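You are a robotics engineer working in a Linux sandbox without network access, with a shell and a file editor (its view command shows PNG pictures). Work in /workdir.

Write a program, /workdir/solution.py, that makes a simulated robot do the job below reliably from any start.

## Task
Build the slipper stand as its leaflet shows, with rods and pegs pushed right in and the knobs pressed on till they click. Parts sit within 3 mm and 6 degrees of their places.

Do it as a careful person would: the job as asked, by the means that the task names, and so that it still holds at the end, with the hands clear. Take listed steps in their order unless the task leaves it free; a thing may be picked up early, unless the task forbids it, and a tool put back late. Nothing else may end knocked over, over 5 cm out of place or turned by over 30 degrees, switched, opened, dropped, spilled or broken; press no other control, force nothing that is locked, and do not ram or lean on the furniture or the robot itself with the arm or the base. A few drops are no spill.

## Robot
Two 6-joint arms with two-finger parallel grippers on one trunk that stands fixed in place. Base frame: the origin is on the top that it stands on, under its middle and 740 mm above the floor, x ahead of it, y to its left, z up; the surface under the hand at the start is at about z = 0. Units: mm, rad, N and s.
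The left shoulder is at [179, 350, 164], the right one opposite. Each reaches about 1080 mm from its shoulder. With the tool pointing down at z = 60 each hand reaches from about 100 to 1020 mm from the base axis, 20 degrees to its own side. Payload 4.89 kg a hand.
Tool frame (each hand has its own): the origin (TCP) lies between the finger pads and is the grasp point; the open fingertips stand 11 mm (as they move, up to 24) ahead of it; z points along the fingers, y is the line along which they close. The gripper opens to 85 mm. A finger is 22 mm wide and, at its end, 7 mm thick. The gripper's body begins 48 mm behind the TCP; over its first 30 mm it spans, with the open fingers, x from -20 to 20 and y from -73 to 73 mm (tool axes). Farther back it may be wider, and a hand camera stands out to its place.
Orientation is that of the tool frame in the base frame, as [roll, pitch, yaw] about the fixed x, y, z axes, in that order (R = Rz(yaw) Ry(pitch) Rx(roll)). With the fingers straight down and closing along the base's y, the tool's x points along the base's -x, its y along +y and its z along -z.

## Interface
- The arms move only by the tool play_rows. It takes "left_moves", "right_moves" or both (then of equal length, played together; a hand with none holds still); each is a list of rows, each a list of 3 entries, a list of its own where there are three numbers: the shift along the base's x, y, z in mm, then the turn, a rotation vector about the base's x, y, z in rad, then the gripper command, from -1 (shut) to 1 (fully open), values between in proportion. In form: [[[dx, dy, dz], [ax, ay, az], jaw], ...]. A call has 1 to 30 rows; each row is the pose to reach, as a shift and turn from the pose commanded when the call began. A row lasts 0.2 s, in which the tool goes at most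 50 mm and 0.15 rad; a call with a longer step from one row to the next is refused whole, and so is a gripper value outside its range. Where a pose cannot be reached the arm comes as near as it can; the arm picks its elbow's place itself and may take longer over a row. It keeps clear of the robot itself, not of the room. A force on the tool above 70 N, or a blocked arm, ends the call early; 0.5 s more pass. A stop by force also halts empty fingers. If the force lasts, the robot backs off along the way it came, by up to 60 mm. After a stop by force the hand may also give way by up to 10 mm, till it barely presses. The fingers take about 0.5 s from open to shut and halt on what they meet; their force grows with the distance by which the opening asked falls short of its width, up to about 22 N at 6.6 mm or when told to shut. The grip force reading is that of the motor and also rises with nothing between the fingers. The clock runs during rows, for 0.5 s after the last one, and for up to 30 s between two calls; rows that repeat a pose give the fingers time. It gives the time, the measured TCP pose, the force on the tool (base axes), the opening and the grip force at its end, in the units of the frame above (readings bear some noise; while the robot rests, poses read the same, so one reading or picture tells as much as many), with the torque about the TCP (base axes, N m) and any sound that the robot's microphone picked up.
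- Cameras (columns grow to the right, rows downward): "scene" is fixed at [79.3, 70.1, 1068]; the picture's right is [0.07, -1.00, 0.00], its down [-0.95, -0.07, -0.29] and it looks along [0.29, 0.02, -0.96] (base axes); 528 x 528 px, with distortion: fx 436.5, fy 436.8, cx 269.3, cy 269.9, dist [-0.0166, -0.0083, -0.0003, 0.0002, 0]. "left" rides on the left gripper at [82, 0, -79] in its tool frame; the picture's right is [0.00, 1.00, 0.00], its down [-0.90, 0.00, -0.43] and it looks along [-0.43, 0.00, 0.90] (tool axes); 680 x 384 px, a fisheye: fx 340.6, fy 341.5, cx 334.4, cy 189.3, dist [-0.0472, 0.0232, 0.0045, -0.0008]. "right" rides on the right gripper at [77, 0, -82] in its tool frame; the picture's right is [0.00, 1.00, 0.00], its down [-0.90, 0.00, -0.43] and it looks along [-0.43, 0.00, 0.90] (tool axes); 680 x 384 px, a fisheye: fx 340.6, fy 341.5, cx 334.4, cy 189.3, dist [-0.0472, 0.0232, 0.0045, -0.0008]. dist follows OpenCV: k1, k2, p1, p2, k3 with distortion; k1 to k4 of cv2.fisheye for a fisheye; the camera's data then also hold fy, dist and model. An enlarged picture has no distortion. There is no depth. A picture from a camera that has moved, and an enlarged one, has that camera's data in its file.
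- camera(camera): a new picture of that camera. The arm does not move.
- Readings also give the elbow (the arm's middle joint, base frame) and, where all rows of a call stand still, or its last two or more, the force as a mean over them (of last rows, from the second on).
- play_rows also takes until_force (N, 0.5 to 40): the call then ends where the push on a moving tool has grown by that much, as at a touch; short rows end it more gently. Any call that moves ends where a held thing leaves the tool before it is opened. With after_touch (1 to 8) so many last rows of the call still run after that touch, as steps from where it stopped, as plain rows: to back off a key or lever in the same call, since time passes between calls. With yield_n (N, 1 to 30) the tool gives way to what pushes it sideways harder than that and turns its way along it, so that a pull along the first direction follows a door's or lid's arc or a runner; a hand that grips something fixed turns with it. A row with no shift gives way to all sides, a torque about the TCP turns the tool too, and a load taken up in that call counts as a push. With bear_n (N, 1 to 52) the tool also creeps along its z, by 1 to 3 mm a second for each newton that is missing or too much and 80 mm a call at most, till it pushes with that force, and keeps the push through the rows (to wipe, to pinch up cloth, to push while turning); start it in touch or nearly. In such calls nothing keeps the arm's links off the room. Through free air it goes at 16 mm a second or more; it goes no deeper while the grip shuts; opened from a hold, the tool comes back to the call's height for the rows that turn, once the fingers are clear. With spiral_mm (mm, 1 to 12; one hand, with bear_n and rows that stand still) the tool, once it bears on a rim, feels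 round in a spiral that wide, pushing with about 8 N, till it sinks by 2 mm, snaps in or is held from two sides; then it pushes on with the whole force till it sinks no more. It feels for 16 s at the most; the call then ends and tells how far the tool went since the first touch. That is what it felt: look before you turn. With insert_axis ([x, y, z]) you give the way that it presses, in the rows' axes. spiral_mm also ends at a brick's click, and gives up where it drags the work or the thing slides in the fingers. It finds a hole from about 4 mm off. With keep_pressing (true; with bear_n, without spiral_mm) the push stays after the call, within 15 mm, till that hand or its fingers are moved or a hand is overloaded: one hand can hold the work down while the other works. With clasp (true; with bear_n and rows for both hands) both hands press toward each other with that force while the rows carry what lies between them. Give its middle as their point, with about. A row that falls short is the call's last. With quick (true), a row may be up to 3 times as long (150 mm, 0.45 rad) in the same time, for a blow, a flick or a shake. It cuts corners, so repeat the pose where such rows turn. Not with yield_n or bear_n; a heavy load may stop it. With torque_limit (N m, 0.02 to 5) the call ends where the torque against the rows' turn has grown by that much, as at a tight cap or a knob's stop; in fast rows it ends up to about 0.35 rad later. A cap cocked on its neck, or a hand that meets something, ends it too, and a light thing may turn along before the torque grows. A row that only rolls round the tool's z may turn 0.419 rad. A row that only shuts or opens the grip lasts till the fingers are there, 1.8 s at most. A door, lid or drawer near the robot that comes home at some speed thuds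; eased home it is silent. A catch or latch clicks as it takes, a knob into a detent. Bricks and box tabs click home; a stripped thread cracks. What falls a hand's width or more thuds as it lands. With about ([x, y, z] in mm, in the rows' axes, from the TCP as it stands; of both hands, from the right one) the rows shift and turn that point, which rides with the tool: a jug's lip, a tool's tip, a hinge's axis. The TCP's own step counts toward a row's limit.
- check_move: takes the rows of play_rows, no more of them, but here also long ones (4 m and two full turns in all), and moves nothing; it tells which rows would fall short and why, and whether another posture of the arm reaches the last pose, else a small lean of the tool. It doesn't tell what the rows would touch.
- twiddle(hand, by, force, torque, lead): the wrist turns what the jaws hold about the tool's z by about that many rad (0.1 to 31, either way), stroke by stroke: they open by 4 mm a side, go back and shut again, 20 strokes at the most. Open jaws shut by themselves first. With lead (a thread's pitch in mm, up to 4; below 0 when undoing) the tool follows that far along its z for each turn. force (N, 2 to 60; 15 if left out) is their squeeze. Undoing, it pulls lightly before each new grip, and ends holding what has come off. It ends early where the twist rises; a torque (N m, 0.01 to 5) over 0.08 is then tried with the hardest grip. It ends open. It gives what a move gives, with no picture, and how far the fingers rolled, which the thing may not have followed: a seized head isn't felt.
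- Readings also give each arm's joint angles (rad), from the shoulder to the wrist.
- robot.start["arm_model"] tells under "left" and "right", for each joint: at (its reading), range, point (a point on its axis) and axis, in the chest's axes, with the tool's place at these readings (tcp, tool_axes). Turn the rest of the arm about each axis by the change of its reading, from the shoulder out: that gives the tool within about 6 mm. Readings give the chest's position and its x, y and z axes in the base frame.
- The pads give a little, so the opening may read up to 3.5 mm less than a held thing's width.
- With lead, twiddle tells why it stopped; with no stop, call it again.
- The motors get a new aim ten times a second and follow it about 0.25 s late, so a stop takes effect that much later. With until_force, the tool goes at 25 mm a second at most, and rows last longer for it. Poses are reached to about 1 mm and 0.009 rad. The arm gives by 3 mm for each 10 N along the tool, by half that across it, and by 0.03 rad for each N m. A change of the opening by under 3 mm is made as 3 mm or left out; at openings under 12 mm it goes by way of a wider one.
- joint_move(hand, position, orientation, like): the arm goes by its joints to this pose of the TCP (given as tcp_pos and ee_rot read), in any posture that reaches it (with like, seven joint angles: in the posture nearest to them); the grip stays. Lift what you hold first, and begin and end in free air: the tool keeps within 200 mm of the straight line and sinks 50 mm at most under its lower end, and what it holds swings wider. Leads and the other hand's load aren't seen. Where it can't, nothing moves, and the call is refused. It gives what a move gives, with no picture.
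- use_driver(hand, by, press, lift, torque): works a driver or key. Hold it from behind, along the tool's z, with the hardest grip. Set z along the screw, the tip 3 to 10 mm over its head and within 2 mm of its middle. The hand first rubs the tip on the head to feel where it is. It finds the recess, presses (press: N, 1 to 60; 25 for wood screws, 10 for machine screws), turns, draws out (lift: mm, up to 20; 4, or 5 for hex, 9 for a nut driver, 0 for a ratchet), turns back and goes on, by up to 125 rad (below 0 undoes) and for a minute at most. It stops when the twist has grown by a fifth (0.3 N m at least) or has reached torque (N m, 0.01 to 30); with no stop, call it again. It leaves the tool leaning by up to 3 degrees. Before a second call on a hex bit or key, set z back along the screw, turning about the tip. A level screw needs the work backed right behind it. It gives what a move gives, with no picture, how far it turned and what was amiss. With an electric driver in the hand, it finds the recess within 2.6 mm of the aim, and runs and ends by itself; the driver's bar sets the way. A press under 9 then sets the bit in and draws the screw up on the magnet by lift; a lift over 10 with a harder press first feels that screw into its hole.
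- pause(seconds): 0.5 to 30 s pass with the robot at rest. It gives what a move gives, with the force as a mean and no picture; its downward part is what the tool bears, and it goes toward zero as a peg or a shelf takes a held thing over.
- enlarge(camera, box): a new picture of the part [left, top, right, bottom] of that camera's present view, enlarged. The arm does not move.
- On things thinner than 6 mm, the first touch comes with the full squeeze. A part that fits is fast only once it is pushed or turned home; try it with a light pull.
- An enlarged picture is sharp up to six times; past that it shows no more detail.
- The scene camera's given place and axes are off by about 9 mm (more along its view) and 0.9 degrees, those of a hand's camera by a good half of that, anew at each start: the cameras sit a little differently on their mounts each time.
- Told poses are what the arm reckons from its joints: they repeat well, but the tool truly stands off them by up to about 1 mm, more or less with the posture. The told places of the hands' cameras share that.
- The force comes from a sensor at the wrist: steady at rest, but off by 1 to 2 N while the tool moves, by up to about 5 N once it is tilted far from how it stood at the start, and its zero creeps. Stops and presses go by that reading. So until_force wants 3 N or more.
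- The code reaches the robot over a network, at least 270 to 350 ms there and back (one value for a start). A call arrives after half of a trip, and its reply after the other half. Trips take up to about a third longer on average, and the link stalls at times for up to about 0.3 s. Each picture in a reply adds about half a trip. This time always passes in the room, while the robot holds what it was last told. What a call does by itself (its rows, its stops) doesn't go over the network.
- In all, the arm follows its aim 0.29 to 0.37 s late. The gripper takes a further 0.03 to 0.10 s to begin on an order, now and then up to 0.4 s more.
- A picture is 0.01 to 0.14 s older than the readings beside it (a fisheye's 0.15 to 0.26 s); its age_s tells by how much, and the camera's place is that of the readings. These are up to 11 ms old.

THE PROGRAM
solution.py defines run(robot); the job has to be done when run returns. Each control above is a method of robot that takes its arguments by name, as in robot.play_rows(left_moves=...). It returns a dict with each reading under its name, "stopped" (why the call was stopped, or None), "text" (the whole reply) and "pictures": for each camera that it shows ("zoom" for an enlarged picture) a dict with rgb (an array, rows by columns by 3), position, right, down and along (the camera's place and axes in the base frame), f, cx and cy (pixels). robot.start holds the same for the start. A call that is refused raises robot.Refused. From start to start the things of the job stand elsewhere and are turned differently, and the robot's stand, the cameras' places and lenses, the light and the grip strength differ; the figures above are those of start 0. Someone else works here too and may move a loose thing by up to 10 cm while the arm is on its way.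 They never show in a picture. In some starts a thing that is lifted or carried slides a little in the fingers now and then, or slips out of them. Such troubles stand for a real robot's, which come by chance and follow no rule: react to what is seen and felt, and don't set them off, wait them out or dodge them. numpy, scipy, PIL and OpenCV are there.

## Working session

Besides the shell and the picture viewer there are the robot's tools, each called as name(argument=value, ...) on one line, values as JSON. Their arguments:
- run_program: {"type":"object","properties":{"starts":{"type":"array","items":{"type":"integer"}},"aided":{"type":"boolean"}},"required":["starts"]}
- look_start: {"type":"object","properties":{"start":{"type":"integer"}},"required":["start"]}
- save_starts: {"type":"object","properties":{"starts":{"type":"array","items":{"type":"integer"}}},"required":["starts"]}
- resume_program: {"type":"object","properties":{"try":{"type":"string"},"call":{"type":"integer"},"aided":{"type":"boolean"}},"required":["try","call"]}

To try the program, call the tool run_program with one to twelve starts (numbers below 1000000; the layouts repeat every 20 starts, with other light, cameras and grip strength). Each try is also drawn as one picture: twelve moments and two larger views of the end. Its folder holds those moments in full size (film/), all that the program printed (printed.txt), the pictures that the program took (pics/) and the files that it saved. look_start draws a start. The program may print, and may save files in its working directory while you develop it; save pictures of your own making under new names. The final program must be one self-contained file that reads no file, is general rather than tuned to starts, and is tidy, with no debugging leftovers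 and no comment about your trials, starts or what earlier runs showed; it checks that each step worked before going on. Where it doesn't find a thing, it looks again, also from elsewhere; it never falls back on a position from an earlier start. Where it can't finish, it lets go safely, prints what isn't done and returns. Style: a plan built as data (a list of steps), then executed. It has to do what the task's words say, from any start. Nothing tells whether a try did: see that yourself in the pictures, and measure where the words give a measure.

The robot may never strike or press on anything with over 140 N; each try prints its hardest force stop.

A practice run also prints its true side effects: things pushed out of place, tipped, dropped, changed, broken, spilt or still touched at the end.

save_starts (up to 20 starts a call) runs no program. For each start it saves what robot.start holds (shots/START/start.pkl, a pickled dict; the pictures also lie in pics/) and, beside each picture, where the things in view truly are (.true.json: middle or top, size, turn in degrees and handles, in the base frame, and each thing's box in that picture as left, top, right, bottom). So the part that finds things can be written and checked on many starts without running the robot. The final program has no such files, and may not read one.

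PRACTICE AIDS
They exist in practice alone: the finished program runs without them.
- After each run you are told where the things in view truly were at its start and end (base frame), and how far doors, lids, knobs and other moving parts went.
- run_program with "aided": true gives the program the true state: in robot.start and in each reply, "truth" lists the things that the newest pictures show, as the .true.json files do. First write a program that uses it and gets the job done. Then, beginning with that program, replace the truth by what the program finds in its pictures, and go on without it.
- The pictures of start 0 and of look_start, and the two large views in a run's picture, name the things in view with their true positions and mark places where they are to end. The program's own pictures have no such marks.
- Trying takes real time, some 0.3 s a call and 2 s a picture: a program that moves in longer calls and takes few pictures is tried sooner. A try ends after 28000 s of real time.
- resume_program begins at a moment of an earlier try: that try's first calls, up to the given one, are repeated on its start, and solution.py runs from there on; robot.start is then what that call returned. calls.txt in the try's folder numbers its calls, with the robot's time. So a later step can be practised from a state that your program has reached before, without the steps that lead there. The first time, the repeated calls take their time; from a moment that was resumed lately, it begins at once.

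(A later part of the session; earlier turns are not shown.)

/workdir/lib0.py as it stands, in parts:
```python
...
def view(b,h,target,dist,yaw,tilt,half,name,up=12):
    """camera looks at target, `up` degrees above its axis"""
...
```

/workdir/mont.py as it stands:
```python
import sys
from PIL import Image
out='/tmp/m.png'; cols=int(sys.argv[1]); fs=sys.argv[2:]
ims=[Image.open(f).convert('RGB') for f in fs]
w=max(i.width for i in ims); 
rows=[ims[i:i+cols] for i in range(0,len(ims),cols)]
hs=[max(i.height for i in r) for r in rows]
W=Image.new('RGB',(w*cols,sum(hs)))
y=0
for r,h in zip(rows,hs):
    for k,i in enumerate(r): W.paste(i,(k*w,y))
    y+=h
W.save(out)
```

run_program(starts=[0])

```text
start 0: the program ran to its end; ended at 112 s after 64 calls; force stops 0; side effects: none; picture: runs/004_start0/film.png
truly, at the start (base frame, mm): slipper stand base middle [355.0, 124.0, 12.0], turned -25.0 degrees; heel plate middle [436.0, 367.0, 20.0], turned -93.0 degrees; cross rail middle [388.0, -201.0, 20.0], turned -93.0 degrees; slipper sign middle [460.0, -145.0, 22.0], turned -93.0 degrees; side board middle [439.0, 539.0, 86.0], turned -93.0 degrees; brass rod middle [277.0, -199.0, 22.0], turned -3.0 degrees; locking peg middle [310.0, 353.0, 22.0], turned 178.0 degrees; side board middle [436.0, 479.0, 86.0], turned -93.0 degrees; brass rod middle [322.0, -201.0, 22.0], turned -3.0 degrees; locking peg middle [454.0, -285.0, 22.0], turned -174.0 degrees; rod knob middle [319.0, 515.0, 22.0], turned -2.0 degrees; rod knob middle [316.0, 445.0, 22.0], turned -2.0 degrees; slipper stand leaflet middle [606.0, 104.0, 133.0], turned -93.0 degrees; board tray middle [399.0, 429.0, 11.0], turned -93.0 degrees; rod tray middle [369.0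, -201.0, 10.0], turned -93.0 degrees
truly, at the end (base frame, mm): slipper stand base middle [355.0, 124.0, 12.0], turned -25.0 degrees; heel plate middle [436.0, 367.0, 20.0], turned -93.0 degrees; cross rail middle [388.0, -201.0, 20.0], turned -93.0 degrees; slipper sign middle [460.0, -145.0, 22.0], turned -93.0 degrees; side board middle [439.0, 539.0, 86.0], turned -93.0 degrees; brass rod middle [277.0, -199.0, 22.0], turned -3.0 degrees; locking peg middle [310.0, 353.0, 22.0], turned 178.0 degrees; side board middle [436.0, 479.0, 86.0], turned -93.0 degrees; brass rod middle [322.0, -201.0, 22.0], turned -3.0 degrees; locking peg middle [454.0, -285.0, 22.0], turned -174.0 degrees; rod knob middle [319.0, 515.0, 22.0], turned -2.0 degrees; rod knob middle [316.0, 445.0, 22.0], turned -2.0 degrees; rod tray middle [369.0, -201.0, 10.0], turned -93.0 degrees; slipper stand leaflet middle [606.0, 104.0, 133.0], turned -93.0 degrees; board tray middle [399.0, 429.0, 11.0], turned -93.0 degrees
baseR5 short [27.53661219 -2.5         5.68687754] ht hand out of reach, approached as far as the arm can: row 10 (row 10: the arm would meet the other arm; short by 4.0 mm and 0.105 rad)
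right joints allow a turn about the tool's z of: [1.222, -4.712]
chest position: [-0.1, 0.1, 164.0]
chest axes: [[1.0, 0.0, 0.0], [0.0, 1.0, 0.0], [0.0, 0.0, 1.0]]
baseR6 short [27.09758796 -2.25301606  5.88687754] idth: 85.1
right_finger_force: 0.0
right_joint angles: [0.737, 0.01, 0.0, 1.998, 2.323, 1.522, 0.187]
right_elbow: [59.1, -412.1, 589.1]
right joints allow a turn about the tool's z of: [2.793, -3.142]
chest position: [-0.1, 0.1, 164.0]
chest axes: [[1.0, 0.0, 0.0], [0.0, 1.0, 0.0], [0.0, 0.0, 1.0]]
slot short [27.45030306 -1.95713493  5.94451194] th: 85.1
right_finger_force: 0.1
right_joint angles: [0.618, 0.555, 0.0, 1.484, 1.881, 1.501, 1.689]
right_elbow: [238.0, -284.7, 525.1]
right joints allow a turn about the tool's z of: [1.222, -4.712]
chest position: [-0.1, 0.1, 164.0]
chest axes: [[1.0, 0.0, 0.0], [0.0, 1.0, 0.0], [0.0, 0.0, 1.0]]
```

```bash
cd /workdir/runs/004_start0; python3 /workdir/mont.py 3 rodhead.png rodtip.png railend.png railmid.png peg.png sign.png peg2.png rail2.png slot.png
```

```text
(no output)
```

View /tmp/m.png

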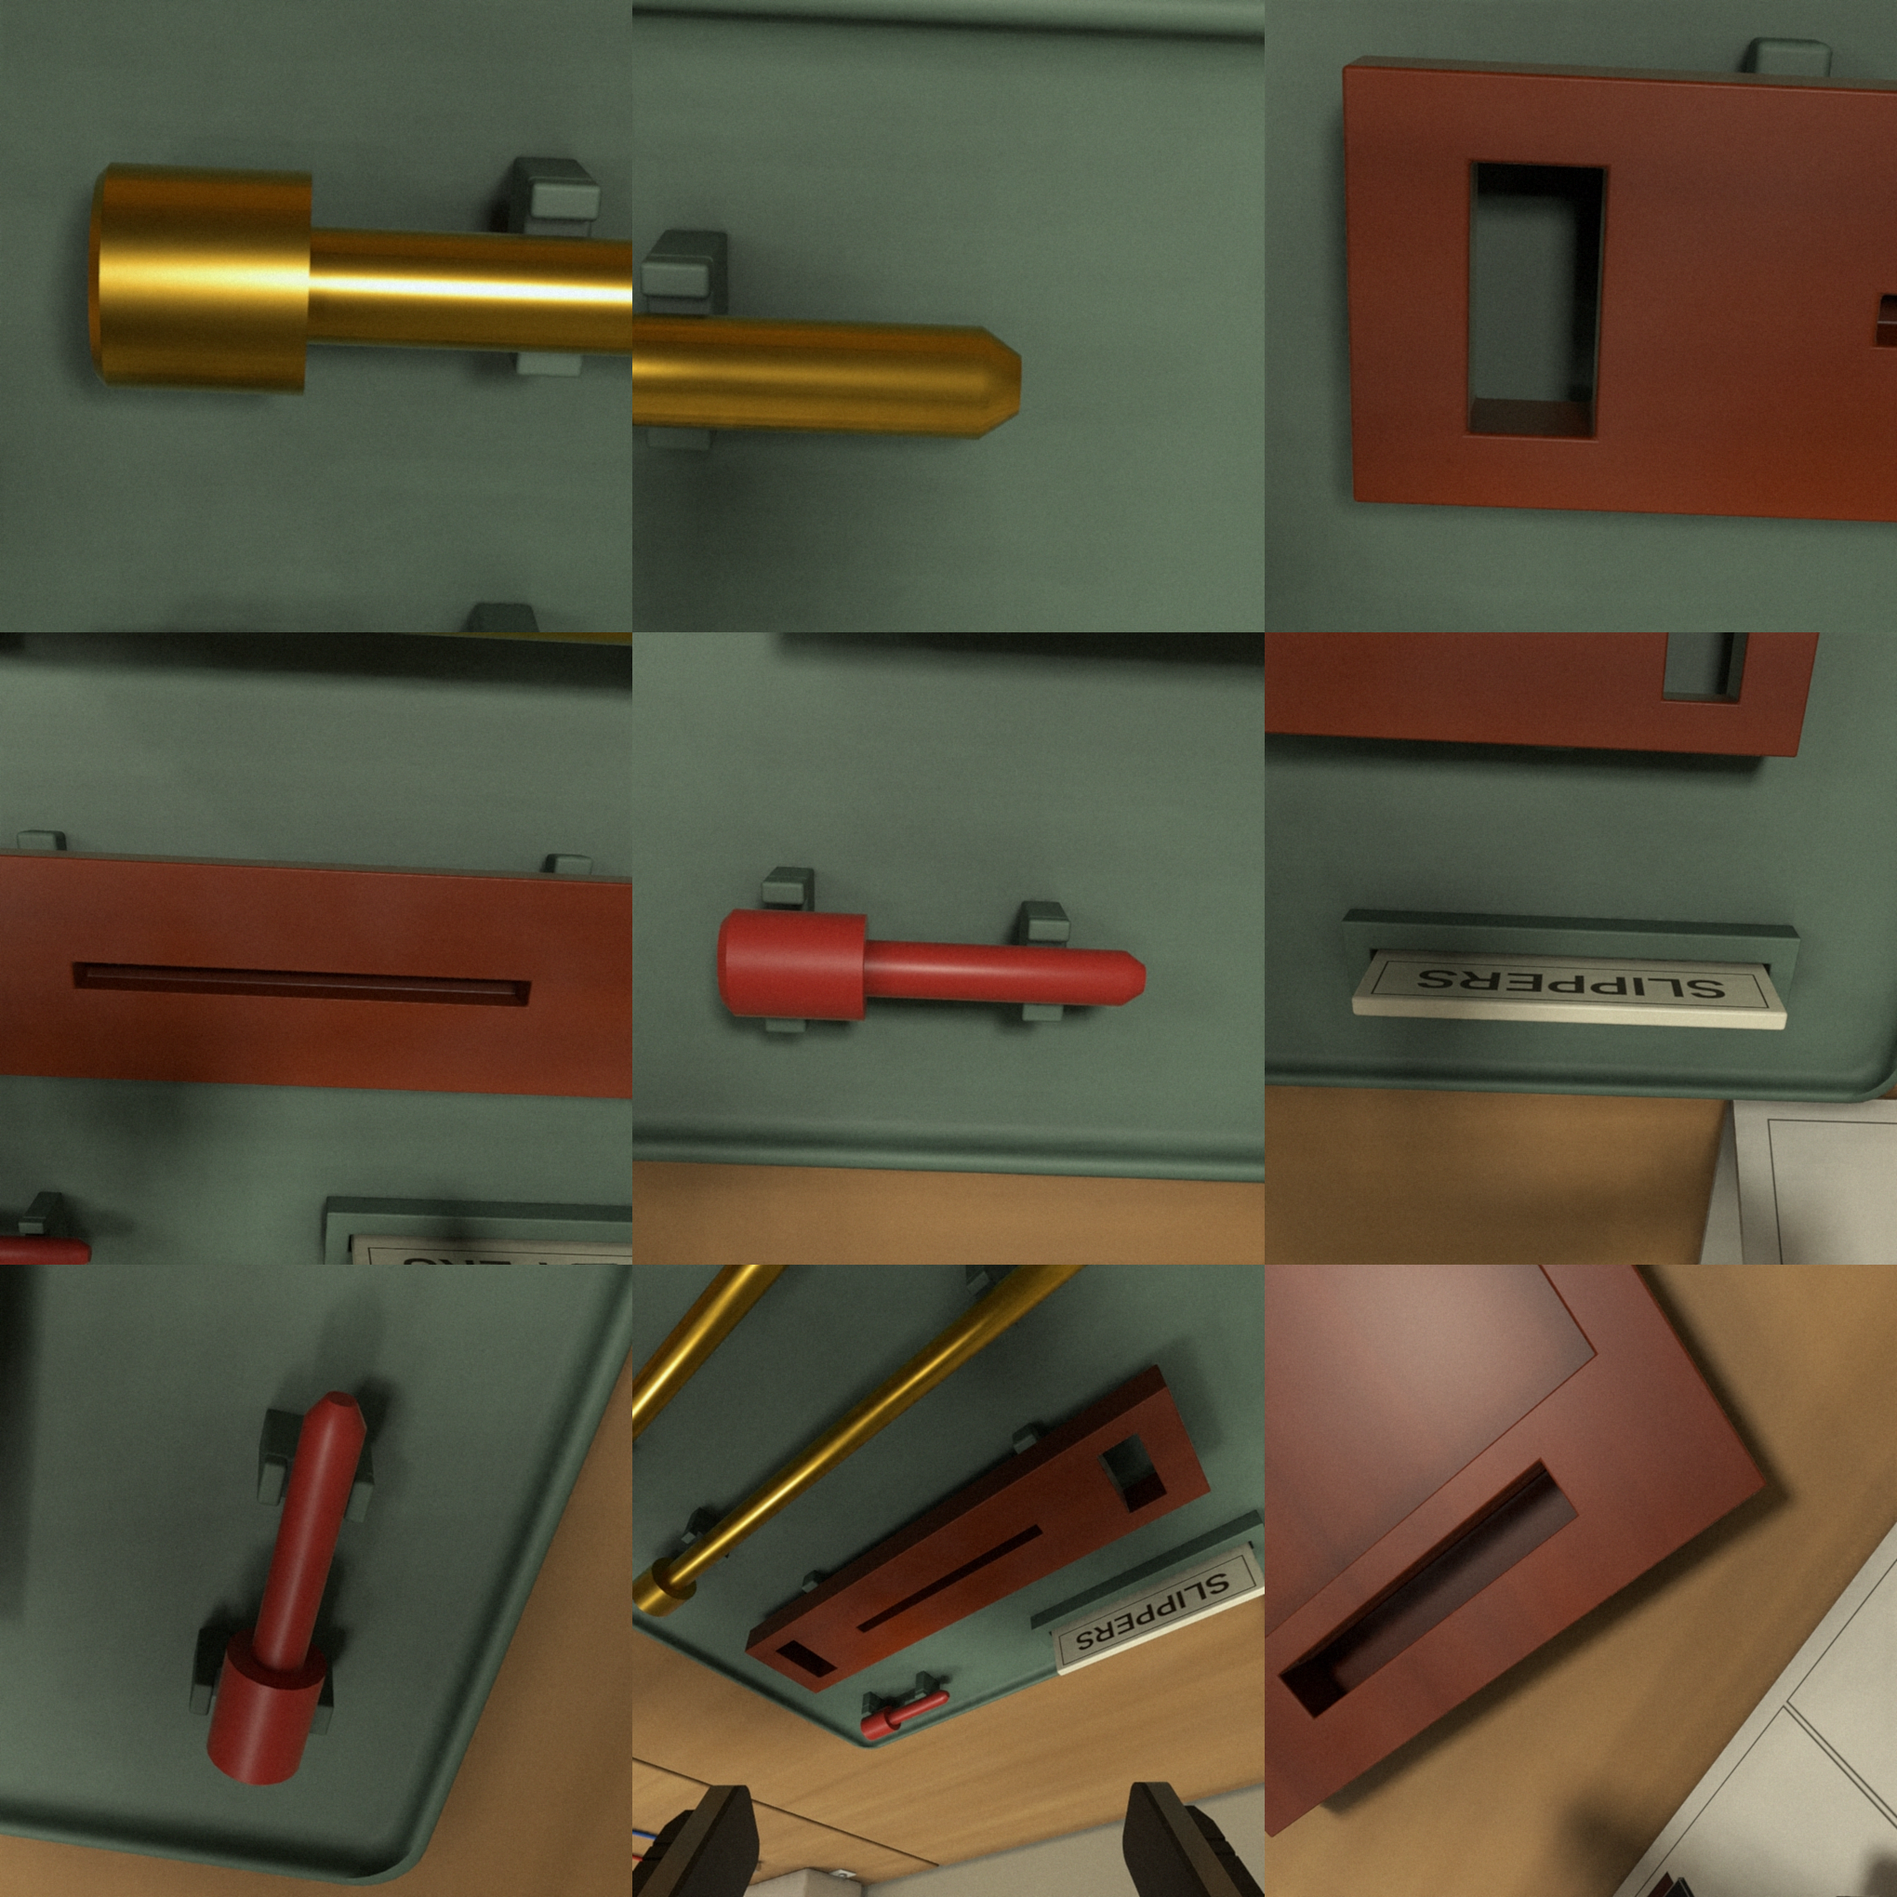

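```bash
cd /workdir/runs/004_start0; python3 /workdir/mont.py 3 plate.png board.png board2.png knob.png pegL.png baseL5.png
```

```text
(no output)
```

View /tmp/m.png

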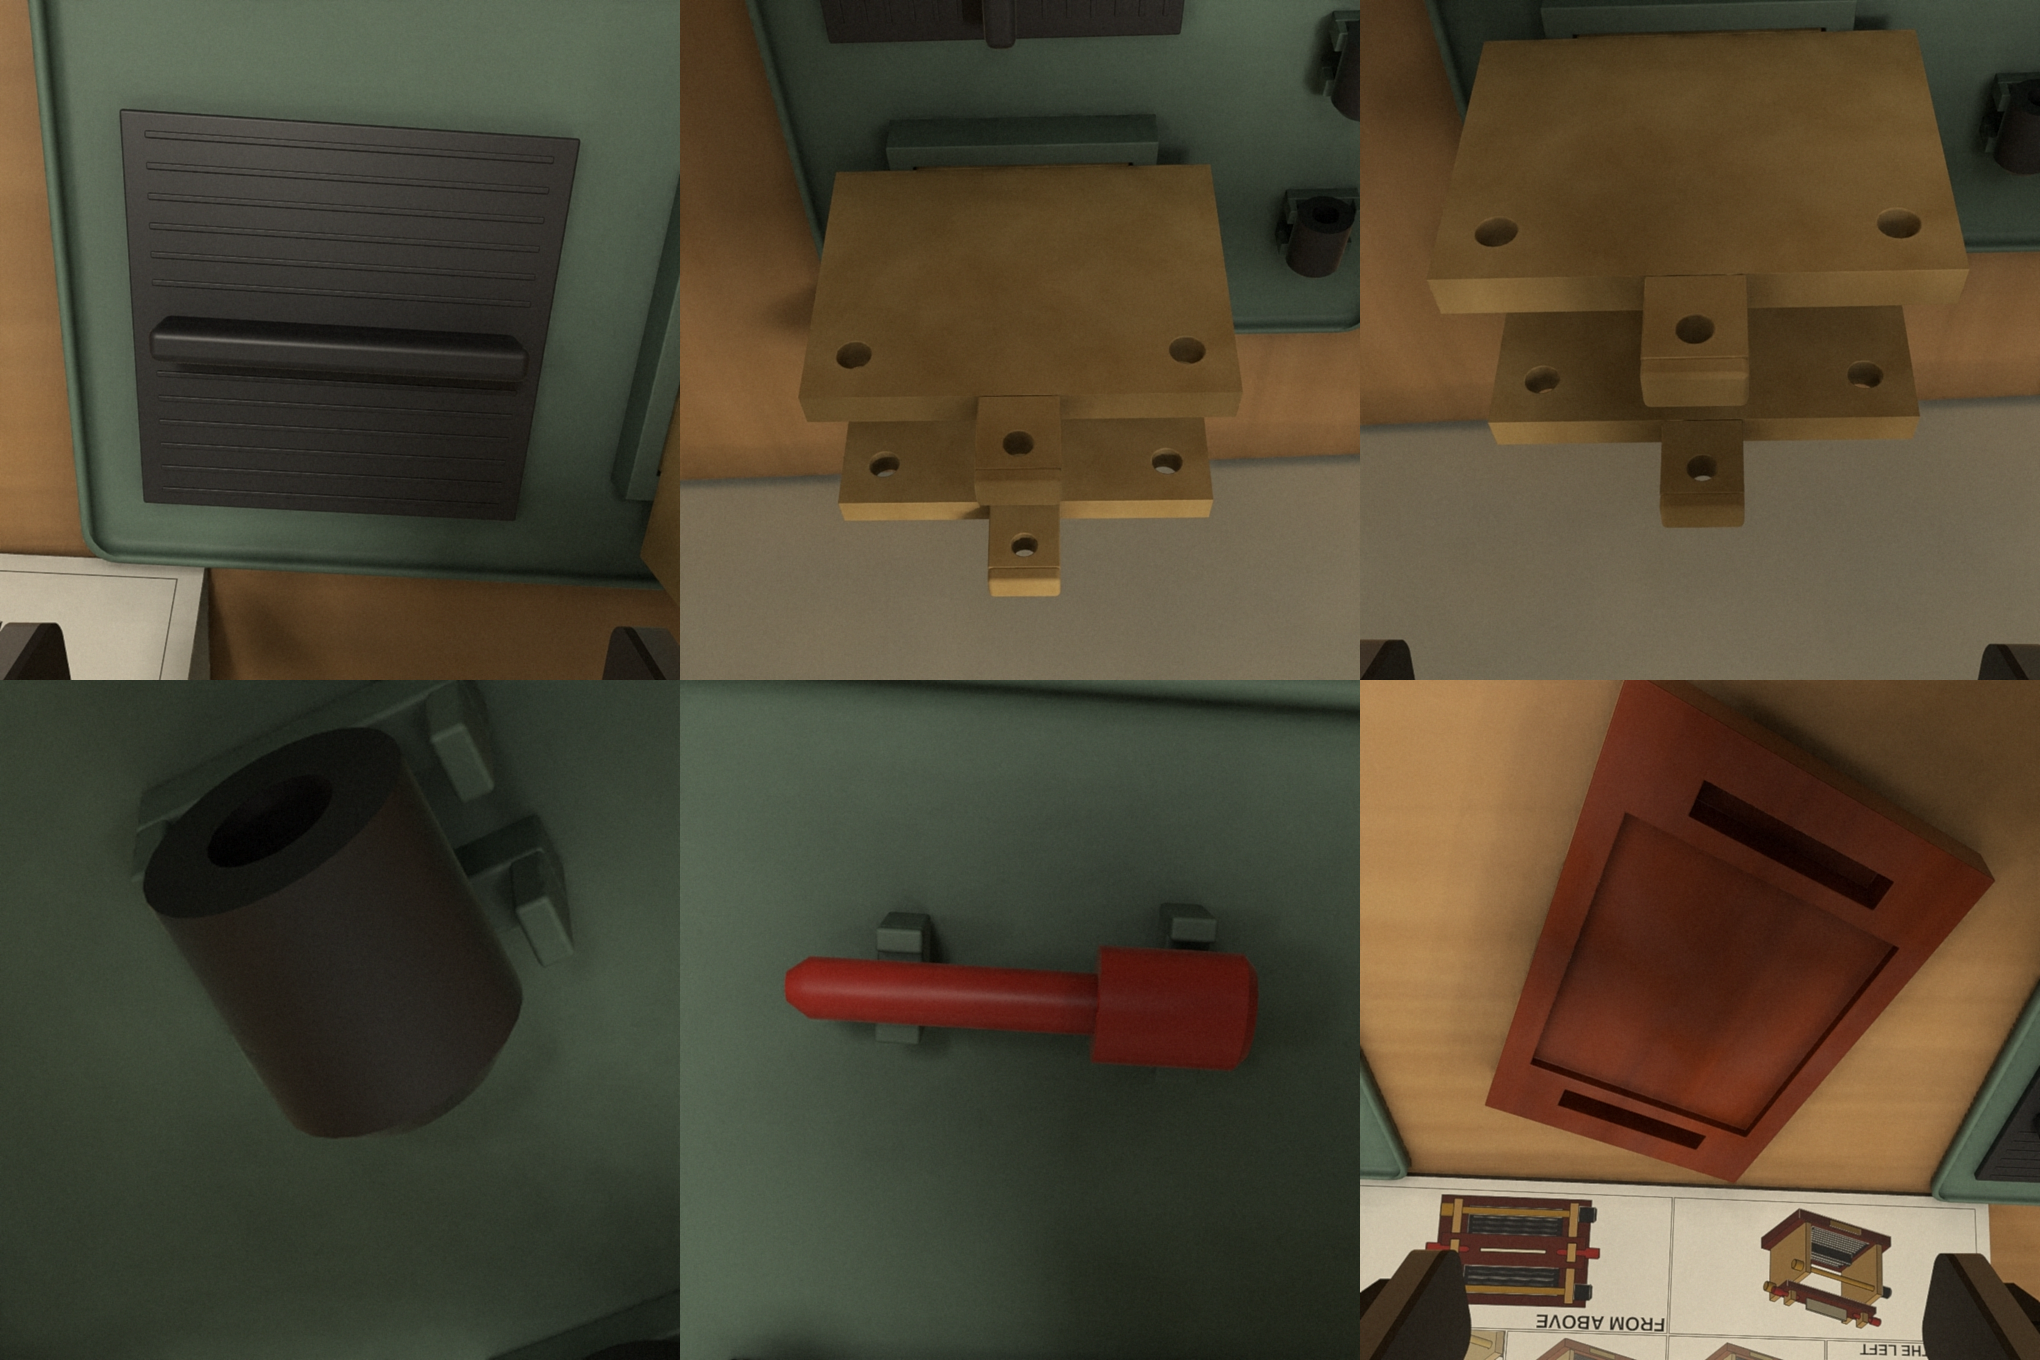

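```bash
mkdir -p /workdir/src; cd /workdir; cat > src/a_geom.py <<'E'
import itertools

import cv2
import numpy as np
from scipy.spatial.transform import Rotation

# ---------------------------------------------------------------- frames (mm, 4x4 matrices)


def frame(x=0.0, y=0.0, z=0.0, yaw=0.0, pitch=0.0, roll=0.0):
    """A frame from its origin and its turns about z, y and x in degrees."""
    T = np.eye(4)
    T[:3, :3] = Rotation.from_euler("ZYX", [yaw, pitch, roll], degrees=True).as_matrix()
    T[:3, 3] = x, y, z
    return T


def twist(d):
    """A frame from a shift and a rotation vector."""
    T = np.eye(4)
    T[:3, :3] = Rotation.from_rotvec(d[3:6]).as_matrix()
    T[:3, 3] = d[:3]
    return T


def untwist(T):
    return np.r_[T[:3, 3], Rotation.from_matrix(T[:3, :3]).as_rotvec()]


def shifted(T, d):
    T = T.copy()
    T[:3, 3] += d
    return T


def apply(T, points):
    return np.asarray(points, float) @ T[:3, :3].T + T[:3, 3]


def heading(T):
    return np.degrees(np.arctan2(T[1, 0], T[0, 0]))


def wrap(angle, period=360.0):
    return (angle + period / 2) % period - period / 2


def unit(v):
    return v / (np.linalg.norm(v, axis=-1, keepdims=True) + 1e-12)


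inv = np.linalg.inv
norm = np.linalg.norm
UP = np.array([0.0, 0.0, 1.0])

E
cat > src/b_shape.py <<'E'
# ---------------------------------------------------------------- shapes


class Shape:
    """The edges by which a thing is recognised, and convex solids that hide what lies behind."""

    def __init__(self, step=8.0):
        self.step = step
        self.points, self.tangents = np.zeros((0, 3)), np.zeros((0, 3))
        self.tubes, self.solids, self.corners = [], [], np.zeros((0, 3))

    def _add(self, points, tangents):
        self.points = np.vstack([self.points, points])
        self.tangents = np.vstack([self.tangents, np.broadcast_to(tangents, points.shape)])

    def line(self, a, b):
        a, b = np.array(a, float), np.array(b, float)
        n = max(2, round(norm(b - a) / self.step))
        self._add(a + np.outer((np.arange(n) + 1) / (n + 1), b - a), unit(b - a))
        return self

    def loop(self, corners):
        for a, b in zip(corners, corners[1:] + corners[:1]):
            self.line(a, b)
        return self

    def rim(self, x, half_x, half_y, z):
        """A level rectangle."""
        return self.loop([(x + i * half_x, j * half_y, z) for i, j in ((-1, -1), (1, -1), (1, 1), (-1, 1))])

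    def ring(self, x, y, z, radius):
        """A circle about an axis along x."""
        a = np.arange(12) * np.pi / 6
        self._add(np.c_[0 * a + x, y + radius * np.cos(a), z + radius * np.sin(a)],
                  np.c_[0 * a, -np.sin(a), np.cos(a)])
        return self

    def solid(self, low, high):
        self.solids.append((np.vstack([np.eye(3), -np.eye(3)]), np.r_[high, np.negative(low)] - 0.25))
        self.corners = np.vstack([self.corners, list(itertools.product(*zip(low, high)))])
        return self

    def block(self, half_x, half_y, z0, z1, top=True, foot=True):
        for z in [z1] * top + [z0] * foot:
            self.rim(0, half_x, half_y, z)
        for i, j in itertools.product((-1, 1), repeat=2):
            self.line((i * half_x, j * half_y, z0), (i * half_x, j * half_y, z1))
        return self.solid((-half_x, -half_y, z0), (half_x, half_y, z1))

    def tube(self, x0, x1, radius):
        """A cylinder on the x axis."""
        self.tubes.append((x0, x1, radius))
        a = np.arange(12) * np.pi / 6
        normals = np.vstack([np.c_[0 * a, np.cos(a), np.sin(a)], [1, 0, 0], [-1, 0, 0]])
        self.solids.append((normals, np.r_[0 * a + 0.93 * radius, x1 - 0.2, -x0 - 0.2]))
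        self.corners = np.vstack([self.corners, list(itertools.product((x0, x1), *[(-radius, radius)] * 2))])
        return self

    def outline(self, eye):
        """Points on the edges and their directions, for an eye given in the thing's frame."""
        points, tangents = [self.points], [self.tangents]
        for x0, x1, radius in self.tubes:
            n = max(4, round((x1 - x0) / self.step))
            x = x0 + (x1 - x0) * (np.arange(n) + 0.5) / n
            aside = np.arccos(min(1.0, radius / norm(eye[1:])))
            for a in np.arctan2(eye[2], eye[1]) + np.array([-aside, aside]):
                points.append(np.c_[x, 0 * x + radius * np.cos(a), 0 * x + radius * np.sin(a)])
                tangents.append(np.tile([1.0, 0, 0], (n, 1)))
        return np.vstack(points), np.vstack(tangents)

    def hides(self, pose, points, eye):
        """Which of the points the thing at this pose hides from the eye."""
        local = inv(pose)
        start, end = apply(local, points), apply(local, eye)
        hidden = np.zeros(len(points), bool)
        for normals, offsets in self.solids:
            rate = (end - start) @ normals.T + 1e-9
            t = (offsets - start @ normals.T) / rate
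            hidden |= np.where(rate < 0, t, 0).max(1).clip(0) < np.where(rate > 0, t, 1).min(1).clip(None, 1)
        return hidden


E
cat > src/c_fit.py <<'E'
# ---------------------------------------------------------------- pictures and pose fitting


class View:
    """A picture with its camera's frame, and the things that stand in the way."""

    def __init__(self, picture, mount_error, blockers=()):
        self.rgb = picture["rgb"]
        self.told = np.eye(4)
        self.told[:3, :3] = Rotation.from_matrix(
            np.column_stack([picture[k] for k in ("right", "down", "along")])).as_matrix()
        self.told[:3, 3] = picture["position"]
        self.pose = self.told @ mount_error
        self.f = np.array([picture["f"], picture.get("fy", picture["f"])])
        self.centre = np.array([picture["cx"], picture["cy"]])
        self.fisheye = picture["dist"] if picture.get("model") == "fisheye" else None
        self.blockers = list(blockers)
        self.tones = np.log(cv2.GaussianBlur(self.rgb.astype(np.float32), (0, 0), 1.0) + 25)

    @property
    def eye(self):
        return self.pose[:3, 3]

    def project(self, points):
        p = apply(inv(self.pose), points)
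        if self.fisheye is None:
            return self.centre + self.f * p[..., :2] / p[..., 2:].clip(1e-3)
        angle = np.arctan2(norm(p[..., :2], axis=-1), p[..., 2]).clip(0, 1.4)
        angle = angle * (1 + sum(k * angle ** (2 * i + 2) for i, k in enumerate(self.fisheye)))
        return self.centre + self.f * unit(p[..., :2]) * angle[..., None]

    def shows(self, points, extra=()):
        uv = self.project(points)
        seen = ((uv > 4) & (uv < np.array(self.rgb.shape[1::-1]) - 5)).all(1)
        for shape, pose in self.blockers + list(extra):
            seen &= ~shape.hides(pose, points, self.eye)
        return seen

    def sample(self, image, uv):
        uv = uv.astype(np.float32)
        return cv2.remap(image, uv[..., 0], uv[..., 1], cv2.INTER_LINEAR, borderMode=cv2.BORDER_REPLICATE)


class Edges:
    """Contrast across a thing's expected edges in one view, and how a change of pose moves them."""
    PITCH = 0.1

    def __init__(self, view, shape, pose, reach):
        points, tangents = shape.outline(apply(inv(pose), view.eye))
        world, along = apply(pose, points), tangents @ pose[:3, :3].T
        rays = unit(world - view.eye)
        seen = view.shows(world, [(shape, pose)]) & (norm(np.cross(rays, along), axis=1) > 0.25)
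        self.points, self.world, along, rays = points[seen], world[seen], along[seen], rays[seen]
        self.across = unit(np.cross(rays, along))
        self.by_pose = self.lever(pose)
        self.offsets = np.arange(-round(reach / self.PITCH), round(reach / self.PITCH) + 1) * self.PITCH
        self.contrast = np.zeros((len(self.world), len(self.offsets)))
        if not len(self.world):
            return
        uv = view.project(self.world)
        du, dv = view.project(self.world + self.across) - uv, view.project(self.world + along) - uv
        line = uv[:, None] + self.offsets[:, None] * du[:, None]
        pixel = unit(du)[:, None]
        spans = np.linspace(-0.2, 0.2, 5) * shape.step
        change = sum(view.sample(view.tones, line + s * dv[:, None] + pixel)
                     - view.sample(view.tones, line + s * dv[:, None] - pixel) for s in spans) / len(spans)
        grey = change.mean(2, keepdims=True)
        self.contrast = np.sqrt(grey[..., 0] ** 2 + 2 * ((change - grey) ** 2).sum(2))
        self.pixel = 1 / np.median(norm(du, axis=1))

    def lever(self, pose):
        """Movement across each edge per shift and turn in the axes of this frame."""
        normal = self.across @ pose[:3, :3]
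        return np.c_[normal, np.cross(apply(inv(pose), self.world), normal)]

    def support(self, blur):
        """Evidence for an edge at each offset, from 0 to 1, spread out by `blur` mm."""
        floor = np.median(self.contrast, axis=1, keepdims=True)
        c = (self.contrast - floor).clip(0)
        size = 2 * round(blur / self.PITCH / 2) + 1
        c = cv2.dilate((c / (c + 0.05)).astype(np.float32), np.ones((1, size), np.uint8))
        return cv2.blur(c, (size, 1))

    def nearest(self, width):
        """Offset and weight of the most likely edge near each expected one."""
        c = self.contrast
        peak = np.zeros(c.shape, bool)
        peak[:, 1:-1] = (c[:, 1:-1] >= c[:, :-2]) & (c[:, 1:-1] > c[:, 2:])
        k = (peak * c * np.exp(-0.5 * (self.offsets / width) ** 2)).argmax(1)
        rows = np.arange(len(c))
        strength = (c[rows, k] * peak[rows, k] - 0.015).clip(0)
        return self.offsets[k], strength / (strength + 0.03) / (1 + (self.offsets[k] / width * 2) ** 2) ** 2


def search(edges, spread, blur):
    """The change of pose, within about three times the spread, that most edges support."""
    support = np.vstack([e.support(blur) for e in edges])
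    lever = np.vstack([e.by_pose for e in edges]) / Edges.PITCH
    rows, middle = np.arange(len(support)), support.shape[1] // 2
    random = np.random.default_rng(0)
    best = np.zeros((1, 6))
    for scale, count in ((1.3, 3000), (0.4, 1500), (0.15, 800), (0.06, 500)):
        tried = np.vstack([best, best[np.arange(count) % len(best)] + random.normal(size=(count, 6)) * spread * scale])
        k = (tried @ lever.T + middle + 0.5).astype(int).clip(0, 2 * middle)
        score = support[rows, k].mean(1) - 0.002 * ((tried / spread) ** 2).sum(1)
        best = tried[np.argsort(-score)[:25]]
    return best[0]


def fit(shape, guess, views, spread):
    """Pose of a thing near a guess, and the share of its visible edges that were found there.

    The spread is the doubt in the guess: mm along and degrees about the thing's own axes."""
    spread = np.r_[spread[:3], np.radians(spread[3:])]
    reach = 2.5 * np.sqrt((spread[:3] ** 2).sum() + (norm(shape.corners, axis=1).max() * spread[3:].max()) ** 2)
    pose, share = guess, 0.0
    for stage in range(7):
        span = (reach, reach / 3, 1.0)[min(stage, 2)] + 2.0
        edges = [e for e in (Edges(v, shape, pose, span) for v in views) if len(e.world)]
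        if sum(len(e.world) for e in edges) < 8:
            return guess, 0.0
        if stage < 2:
            pose = pose @ twist(search(edges, spread / (1, 3)[stage], span / 12))
            continue
        width = max(0.8 if stage < 4 else 0.5, 1.5 * edges[0].pixel)
        offset, weight = np.hstack([e.nearest(width) for e in edges])
        lever = np.vstack([e.by_pose for e in edges])
        prior = (0.4 / spread) ** 2
        pose = pose @ twist(np.linalg.solve(lever.T * weight @ lever + np.diag(prior),
                                            lever.T * weight @ offset - prior * untwist(inv(guess) @ pose)))
        share = float(np.mean(weight > 0.1))
    return pose, share


E
cat > dev.py <<'E'
import pickle,glob,os,sys
for f in sorted(glob.glob('/workdir/src/[a-e]_*.py')): exec(compile(open(f).read(),f,'exec'))
np.set_printoptions(precision=2,suppress=True,linewidth=170)
def overlay(v,shape,pose,img=None,col=(0,255,255)):
    img=np.ascontiguousarray(v.rgb[:,:,::-1]).copy() if img is None else img
    e=Edges(v,shape,pose,2.5)
    if len(e.world):
        o,w=e.nearest(max(.5,1.5*e.pixel))
        for p,ww in zip(v.project(e.world),w):
            cv2.circle(img,tuple(int(round(c*16)) for c in p),24,col if ww>0.1 else (255,0,255),-1,cv2.LINE_AA,4)
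    return img
def sheet(ims,cols=3,out='/tmp/m.png',size=None):
    if size: ims=[cv2.resize(i,(size,int(size*i.shape[0]/i.shape[1])),interpolation=cv2.INTER_AREA) for i in ims]
    h=max(i.shape[0] for i in ims); w=max(i.shape[1] for i in ims)
    W=np.zeros((h*((len(ims)+cols-1)//cols),w*cols,3),np.uint8)
    for k,i in enumerate(ims): W[k//cols*h:k//cols*h+i.shape[0],k%cols*w:k%cols*w+i.shape[1]]=i
    cv2.imwrite(out,W)
def rect(v,T,xr,yr,s=4):
    X,Y=np.meshgrid(np.arange(xr[0]*s,xr[1]*s)/s,np.arange(yr[0]*s,yr[1]*s)/s)
    return v.sample(v.rgb,v.project(apply(T,np.dstack([X,Y,0*X]))))
def pp(T): return '(%.2f %.2f %.2f | y%.2f p%.2f r%.2f)'%(*T[:3,3],*Rotation.from_matrix(T[:3,:3]).as_euler('ZYX',degrees=True))
E
cat > t1.py <<'E'
exec(open('/workdir/dev.py').read())
B=Shape().block(105,75,0,24,foot=False)
def L(n): return pickle.load(open(f'runs/004_start0/{n}.pkl','rb'))['pic']
out={}
for h in 'RL':
    pics=[L(f'base{h}{k}') for k in range(7)]
    vs=[View(p,np.eye(4)) for p in pics]
    # per-view pose then joint
    poses=[]
    for v in vs:
        p,s=fit(B,frame(355,124,0,-25),[v],[4,4,4,.7,.7,1.]); poses.append(p); print(h,pp(p),s)
    from scipy.optimize import least_squares
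    data=[]
    for v,p in zip(vs,poses):
        e=Edges(v,B,p,2.5); o,w=e.nearest(.8); data.append((v,e.points,e.world+e.across*o[:,None],e.across,w))
    def res(x,usef):
        M=twist(x[:6]); T=frame(*x[6:9],x[9],x[10],x[11]); r=[]
        for v,pts,obs,acr,w in data:
            P=apply(inv(v.told@M)@T,pts); P[:,:2]*=1+x[12]*usef; O=apply(inv(v.told),obs); n=acr@v.told[:3,:3]
            r.append(np.sqrt(w)*((P-O)*n).sum(1))
        return np.concatenate(r+[x[12:]*.01])
    for usef in (1,0):
        s=least_squares(res,np.r_[np.zeros(6),355,124,0,-25,0,0,0],args=(usef,),loss='soft_l1',f_scale=.2)
        print(s.x[:3],np.degrees(s.x[3:6]),s.x[6:12],s.x[12]*100,'rms',np.sqrt(np.mean(s.fun**2)))
    M=twist(s.x[:6]); T=frame(*s.x[6:12]); out[h]=(M,T)
    for p in pics:
        print('  ',pp(fit(B,T,[View(p,M)],[2,2,.05,.01,.01,1.])[0]))
pickle.dump(out,open('cal0.pkl','wb'))
E
python3 t1.py
```

```text
R (355.68 117.93 -10.16 | y-25.33 p0.24 r-0.47) 0.9888888888888889
R (359.10 120.65 -9.78 | y-25.46 p-0.49 r-0.66) 0.9583333333333334
R (358.58 125.42 -9.92 | y-25.46 p-0.53 r-0.12) 0.8666666666666667
R (351.38 119.57 -10.19 | y-25.31 p0.66 r-0.13) 0.9777777777777777
R (350.61 123.26 -9.78 | y-25.32 p0.51 r0.01) 0.9791666666666666
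R (355.28 117.40 -9.76 | y-25.53 p0.31 r-0.50) 0.989010989010989
R (359.83 121.39 -10.35 | y-25.58 p-0.24 r-0.79) 1.0
[ 2.54  1.72 -8.99] [-0.34  0.24  0.48] [354.94 122.42  -0.15 -25.72   0.07  -0.28] -0.23414577209686502 rms 0.13601135857707553
[ 2.56  1.64 -9.6 ] [-0.35  0.24  0.46] [354.94 122.42  -0.2  -25.71   0.06  -0.28] 0.0 rms 0.1368910850791771
   (354.89 122.50 -0.21 | y-25.67 p0.07 r-0.28)
   (354.91 122.34 -0.19 | y-25.75 p0.06 r-0.28)
   (354.99 122.55 -0.20 | y-25.75 p0.06 r-0.28)
   (354.84 122.51 -0.22 | y-25.66 p0.07 r-0.28)
   (355.13 122.29 -0.19 | y-25.63 p0.07 r-0.28)
   (354.98 122.26 -0.21 | y-25.76 p0.06 r-0.28)
   (354.95 122.50 -0.23 | y-25.77 p0.06 r-0.28)
L (344.35 122.30 -11.28 | y-25.98 p0.38 r-0.23) 0.9887640449438202
L (350.86 114.44 -10.90 | y-26.14 p-0.17 r-0.52) 0.9239130434782609
L (361.36 115.96 -10.90 | y-26.10 p-0.31 r-0.22) 0.8977272727272727
L (347.73 132.47 -10.90 | y-26.06 p0.80 r-0.02) 1.0
L (356.51 134.65 -10.58 | y-25.97 p0.24 r0.26) 0.967391304347826
L (349.19 122.60 -14.77 | y-26.13 p0.46 r-0.11) 0.9894736842105263
L (351.05 128.32 -14.70 | y-26.00 p0.38 r0.38) 1.0
[ 0.18 11.01 -4.18] [-0.46  0.36 -0.28] [354.58 124.2   -1.36 -25.64   0.19  -0.04] -0.22016700383869783 rms 0.14468671253104168
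[ 0.23 10.98 -4.78] [-0.46  0.35 -0.28] [354.58 124.2   -1.37 -25.64   0.18  -0.05] 0.0 rms 0.14429889065071141
   (354.70 124.09 -1.38 | y-25.60 p0.18 r-0.05)
   (354.64 124.30 -1.36 | y-25.66 p0.18 r-0.05)
   (354.60 124.14 -1.37 | y-25.70 p0.18 r-0.05)
   (354.44 124.38 -1.37 | y-25.63 p0.18 r-0.05)
   (354.73 124.11 -1.36 | y-25.60 p0.18 r-0.05)
   (354.44 124.28 -1.38 | y-25.66 p0.18 r-0.05)
   (354.45 124.00 -1.38 | y-25.57 p0.18 r-0.05)
```

```bash
cd /workdir; cat > t2.py <<'E'
exec(open('/workdir/dev.py').read())
cal=pickle.load(open('cal0.pkl','rb'))
def L(n): return pickle.load(open(f'runs/004_start0/{n}.pkl','rb'))['pic']
from scipy.signal import find_peaks
def prof(v,T,a,b,perp,name=''):
    a=np.array(a,float);b=np.array(b,float); n=int(norm(b-a)*20); t=np.linspace(0,1,n)
    P=a+t[:,None]*(b-a); P=P[None]+np.linspace(-1,1,15)[:,None,None]*np.array(perp)
    s=v.sample(v.tones,v.project(apply(T,P))).mean(0)
    g=norm(s[6:]-s[:-6],axis=1); k,_=find_peaks(g,height=.04,distance=8,prominence=.025)
    ax=np.argmax(abs(b-a))
    print(name,' '.join('%.2f(%.2f)'%(P[7,i+3,ax],g[i]) for i in k))
if __name__=='__main__':
  for h in 'RL':
    M,T=cal[h]
    for k in (0,2,4):
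        v=View(L(f'base{h}{k}'),M)
        prof(v,T,(-112,0,24),(112,0,24),(0,20,0),'x')
        prof(v,T,(79,-80,24),(79,80,24),(3,0,0),'slot y')
        prof(v,T,(0,-80,24),(0,80,24),(20,0,0),'y')
  M,T=cal['R']
  v=View(L('slot'),M); prof(v,T,(55,0,24),(112,0,24),(0,10,0),'x');prof(v,T,(79,-80,24),(79,80,24),(3,0,0),'slot y')
  print('rail')
  v=View(L('rail2'),M); R=Shape().block(100,22,0,14,foot=False)
  P,s=fit(R,frame(388,-201,13,-93),[v],[3,3,2,.3,.3,1]); print(pp(P),s)
  prof(v,P,(-105,0,14),(105,0,14),(0,1,0),'x');prof(v,P,(79,-25,14),(79,25,14),(3,0,0),'y');prof(v,P,(0,-25,14),(0,25,14),(20,0,0),'y')
  v=View(L('railend'),M); prof(v,P,(55,0,14),(105,0,14),(0,5,0),'x');prof(v,P,(79,-25,14),(79,25,14),(3,0,0),'y')
  v=View(L('railmid'),M); prof(v,P,(-55,0,14),(55,0,14),(0,1,0),'x');prof(v,P,(0,-25,14),(0,25,14),(20,0,0),'y')
  print('rod'); Q=frame(277,-199,22.3,-93)
  v=View(L('rodhead'),M); prof(v,Q,(70,0,0),(110,0,0),(0,.1,0),'x');prof(v,Q,(94,-15,0),(94,15,0),(3,0,0),'y');prof(v,Q,(78,-15,0),(78,15,0),(3,0,0),'y')
  v=View(L('rodtip'),M); prof(v,Q,(-110,0,0),(-90,0,0),(0,1,0),'x');prof(v,Q,(-90,-15,0),(-90,15,0),(3,0,0),'y')
  print('peg'); Q=frame(454,-285,22.3,-93)
  v=View(L('peg'),M); prof(v,Q,(-35,0,0),(35,0,0),(0,1,0),'x');prof(v,Q,(14,-15,0),(14,15,0),(2,0,0),'y');prof(v,Q,(0,-15,0),(0,15,0),(3,0,0),'y')
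  M,T=cal['L']; print('board')
  Bd=Shape().block(6,70,0,110)
  vs=[View(L(n),M) for n in('board','board2')]
  ims=[]
  for v in vs:
    Q=frame(436,479,6-1.3,-93)@frame(6,0,0)@frame(0,0,0,90,0,90)
    ims.append(rect(v,Q,(-80,80),(0,170),5)[::-1,:,::-1])
  sheet(ims,2)
  v=View(L('plate'),M); Pl=Shape().block(65,60,0,4,foot=False)
  P,s=fit(Pl,frame(436,367,4,-93),[v],[3,3,2,.3,.3,1]); print(pp(P),s)
  prof(v,P,(-70,0,30),(70,0,30),(0,2,0),'ribx');prof(v,P,(0,-15,30),(0,15,30),(20,0,0),'riby')
E
python3 t2.py
```

```text
x -105.45(0.06) -87.84(0.28) -86.59(0.21) -83.89(0.16) -74.39(0.12) -66.24(0.24) -64.94(0.14) 63.59(0.18) 65.69(0.24) 74.54(0.14) 79.89(0.14) 87.49(0.23) 105.00(0.09)
slot y -74.90(0.15) -39.84(0.24) -37.84(0.06) 40.59(0.18) 74.85(0.07)
y -74.85(0.16) -60.99(0.16) -59.39(0.09) 59.44(0.16) 60.99(0.20) 74.95(0.14)
x -104.95(0.07) -87.54(0.27) -77.59(0.10) -74.49(0.11) -65.99(0.27) -63.34(0.22) 65.94(0.14) 74.59(0.22) 78.59(0.04) 87.69(0.19) 105.05(0.06)
slot y -74.90(0.15) -40.44(0.36) 36.39(0.05) 40.64(0.18) 75.30(0.11)
y -75.10(0.08) -74.15(0.13) -61.04(0.35) -59.94(0.31) 59.39(0.20) 61.04(0.23) 75.15(0.14)
x -104.75(0.07) -87.49(0.47) -80.94(0.23) -73.94(0.10) -65.99(0.36) -64.29(0.26) 64.84(0.19) 66.14(0.23) 74.64(0.15) 82.99(0.18) 87.74(0.24) 105.30(0.10)
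slot y -74.95(0.09) -40.54(0.30) -33.59(0.06) -26.63(0.05) 40.44(0.17) 75.25(0.14) 78.25(0.13)
y -75.20(0.09) -60.89(0.31) -58.39(0.24) 61.34(0.10) 75.05(0.28) 78.55(0.14)
x -105.05(0.10) -87.54(0.39) -86.14(0.13) -82.84(0.14) -74.09(0.13) -66.04(0.27) -64.79(0.15) 63.79(0.18) 65.84(0.24) 74.74(0.15) 80.29(0.15) 87.69(0.21) 105.20(0.08)
slot y -75.00(0.15) -39.74(0.27) -37.69(0.10) 40.39(0.18) 74.80(0.04)
y -74.85(0.16) -60.99(0.17) -59.44(0.10) 59.29(0.15) 60.84(0.19) 74.95(0.10)
x -104.90(0.10) -87.49(0.33) -79.74(0.10) -74.39(0.11) -65.84(0.31) -63.49(0.25) 66.09(0.15) 74.69(0.30) 77.39(0.08) 85.69(0.09) 87.69(0.20) 105.05(0.14) 107.45(0.09)
slot y -75.15(0.18) -40.54(0.41) -38.89(0.09) 40.44(0.19) 74.80(0.07)
y -75.25(0.10) -74.25(0.13) -61.14(0.38) -59.94(0.33) 59.29(0.18) 60.89(0.21) 75.05(0.11)
x -104.60(0.05) -87.49(0.53) -82.94(0.14) -80.59(0.18) -74.94(0.06) -73.89(0.09) -66.09(0.45) -64.39(0.32) 64.64(0.18) 65.99(0.23) 74.69(0.20) 76.34(0.05) 82.89(0.17) 87.74(0.23) 105.30(0.12)
slot y -75.10(0.12) -40.64(0.27) -35.69(0.04) -33.04(0.10) 40.54(0.19) 75.35(0.08)
y -75.25(0.09) -60.99(0.33) -58.49(0.25) 60.49(0.06) 61.39(0.11) 75.15(0.19) 78.10(0.10)
x 65.96(0.14) 66.46(0.21) 74.47(0.53) 75.67(0.09) 76.52(0.24) 77.07(0.26) 78.02(0.05) 81.92(0.13) 88.08(0.24) 105.39(0.31) 110.55(0.13)
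slot y -39.69(0.51) -26.78(0.04) -13.93(0.05) 35.69(0.05) 41.94(0.56) 76.05(0.33) 76.70(0.25) 78.70(0.18)
rail
(387.30 -201.84 12.54 | y-93.10 p-0.06 r-0.19) 1.0
x -100.00(0.18) -87.75(0.24) -80.84(0.04) -76.24(0.17) -74.39(0.11) -68.69(0.04) -61.29(0.04) -45.69(0.34) 46.04(0.20) 75.14(0.27) 88.05(0.19) 100.10(0.10)
y -21.90(0.16) -13.34(0.28) 13.69(0.23) 21.90(0.12)
y -22.00(0.21) -2.13(0.23) 2.73(0.23) 21.85(0.17)
x 73.52(0.45) 74.22(1.02) 76.57(0.40) 86.53(0.13) 87.28(0.48) 99.64(0.38)
y -22.35(0.26) -21.15(0.59) -12.99(1.06) -10.09(0.37) -8.83(0.14) 9.03(0.05) 10.74(0.37) 14.79(0.78) 15.19(0.27) 22.85(0.47) 23.65(0.08)
x -46.70(0.50) -44.70(0.08) -43.79(0.21) -43.04(0.14) -35.44(0.04) -34.59(0.05) -33.84(0.05) -30.74(0.04) -29.14(0.05) -14.63(0.04) 12.08(0.04) 12.63(0.04) 17.13(0.04) 17.68(0.05) 21.98(0.04) 22.59(0.04) 24.59(0.04) 25.19(0.05) 32.09(0.06) 32.64(0.07) 42.09(0.06) 43.04(0.24) 45.85(0.34)
y -23.30(0.19) -22.20(0.22) -21.80(0.18) -21.40(0.12) -2.48(0.68) -1.63(0.24) -0.18(0.33) 0.43(0.55) 2.78(0.50) 22.20(0.29)
rod
x 84.12(0.07) 97.03(0.04) 98.39(0.05) 99.09(0.04) 102.39(1.76) 103.29(0.68) 104.04(0.09) 104.59(0.10) 105.59(0.11) 106.35(0.09) 107.65(0.04) 109.40(0.04)
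y -11.69(0.04) -9.09(0.39) -7.89(0.18) -5.93(0.10) -1.93(0.27) -0.98(0.32) 1.18(0.26) 5.78(0.05) 6.74(0.10) 8.14(0.09) 8.74(0.19) 9.94(0.42) 10.99(0.08)
y -4.53(0.48) -3.28(0.06) -2.53(0.14) -0.53(0.81) 0.88(0.76) 5.28(0.40) 6.34(0.11)
x -103.13(0.85) -100.13(0.07)
y -5.68(0.45) -3.38(0.11) -1.58(0.18) 0.08(0.19) 0.83(0.10) 1.33(0.11) 3.23(0.15) 4.43(0.29) 5.33(0.08)
peg
x -30.65(0.52) -28.95(0.05) 9.83(0.12) 10.23(0.35) 29.80(0.41) 31.00(0.46)
y -7.94(0.40) -1.98(0.11) 0.38(0.14) 7.54(0.52) 8.34(0.21) 10.09(0.10)
y -4.38(0.51) -1.28(0.34) -0.13(0.35) 3.83(0.66) 5.08(0.26)
board
(435.53 367.73 5.77 | y-92.93 p-0.06 r0.02) 1.0
ribx -57.70(0.26) -56.90(0.05) -53.79(0.10) -52.39(0.10) 52.74(0.09) 53.89(0.12) 58.30(0.28)
riby -9.09(0.31) -3.83(0.30) -2.53(0.24) 2.08(0.09) 4.18(0.14) 6.74(0.22) 8.44(0.09) 13.25(0.06) 13.95(0.14)
```

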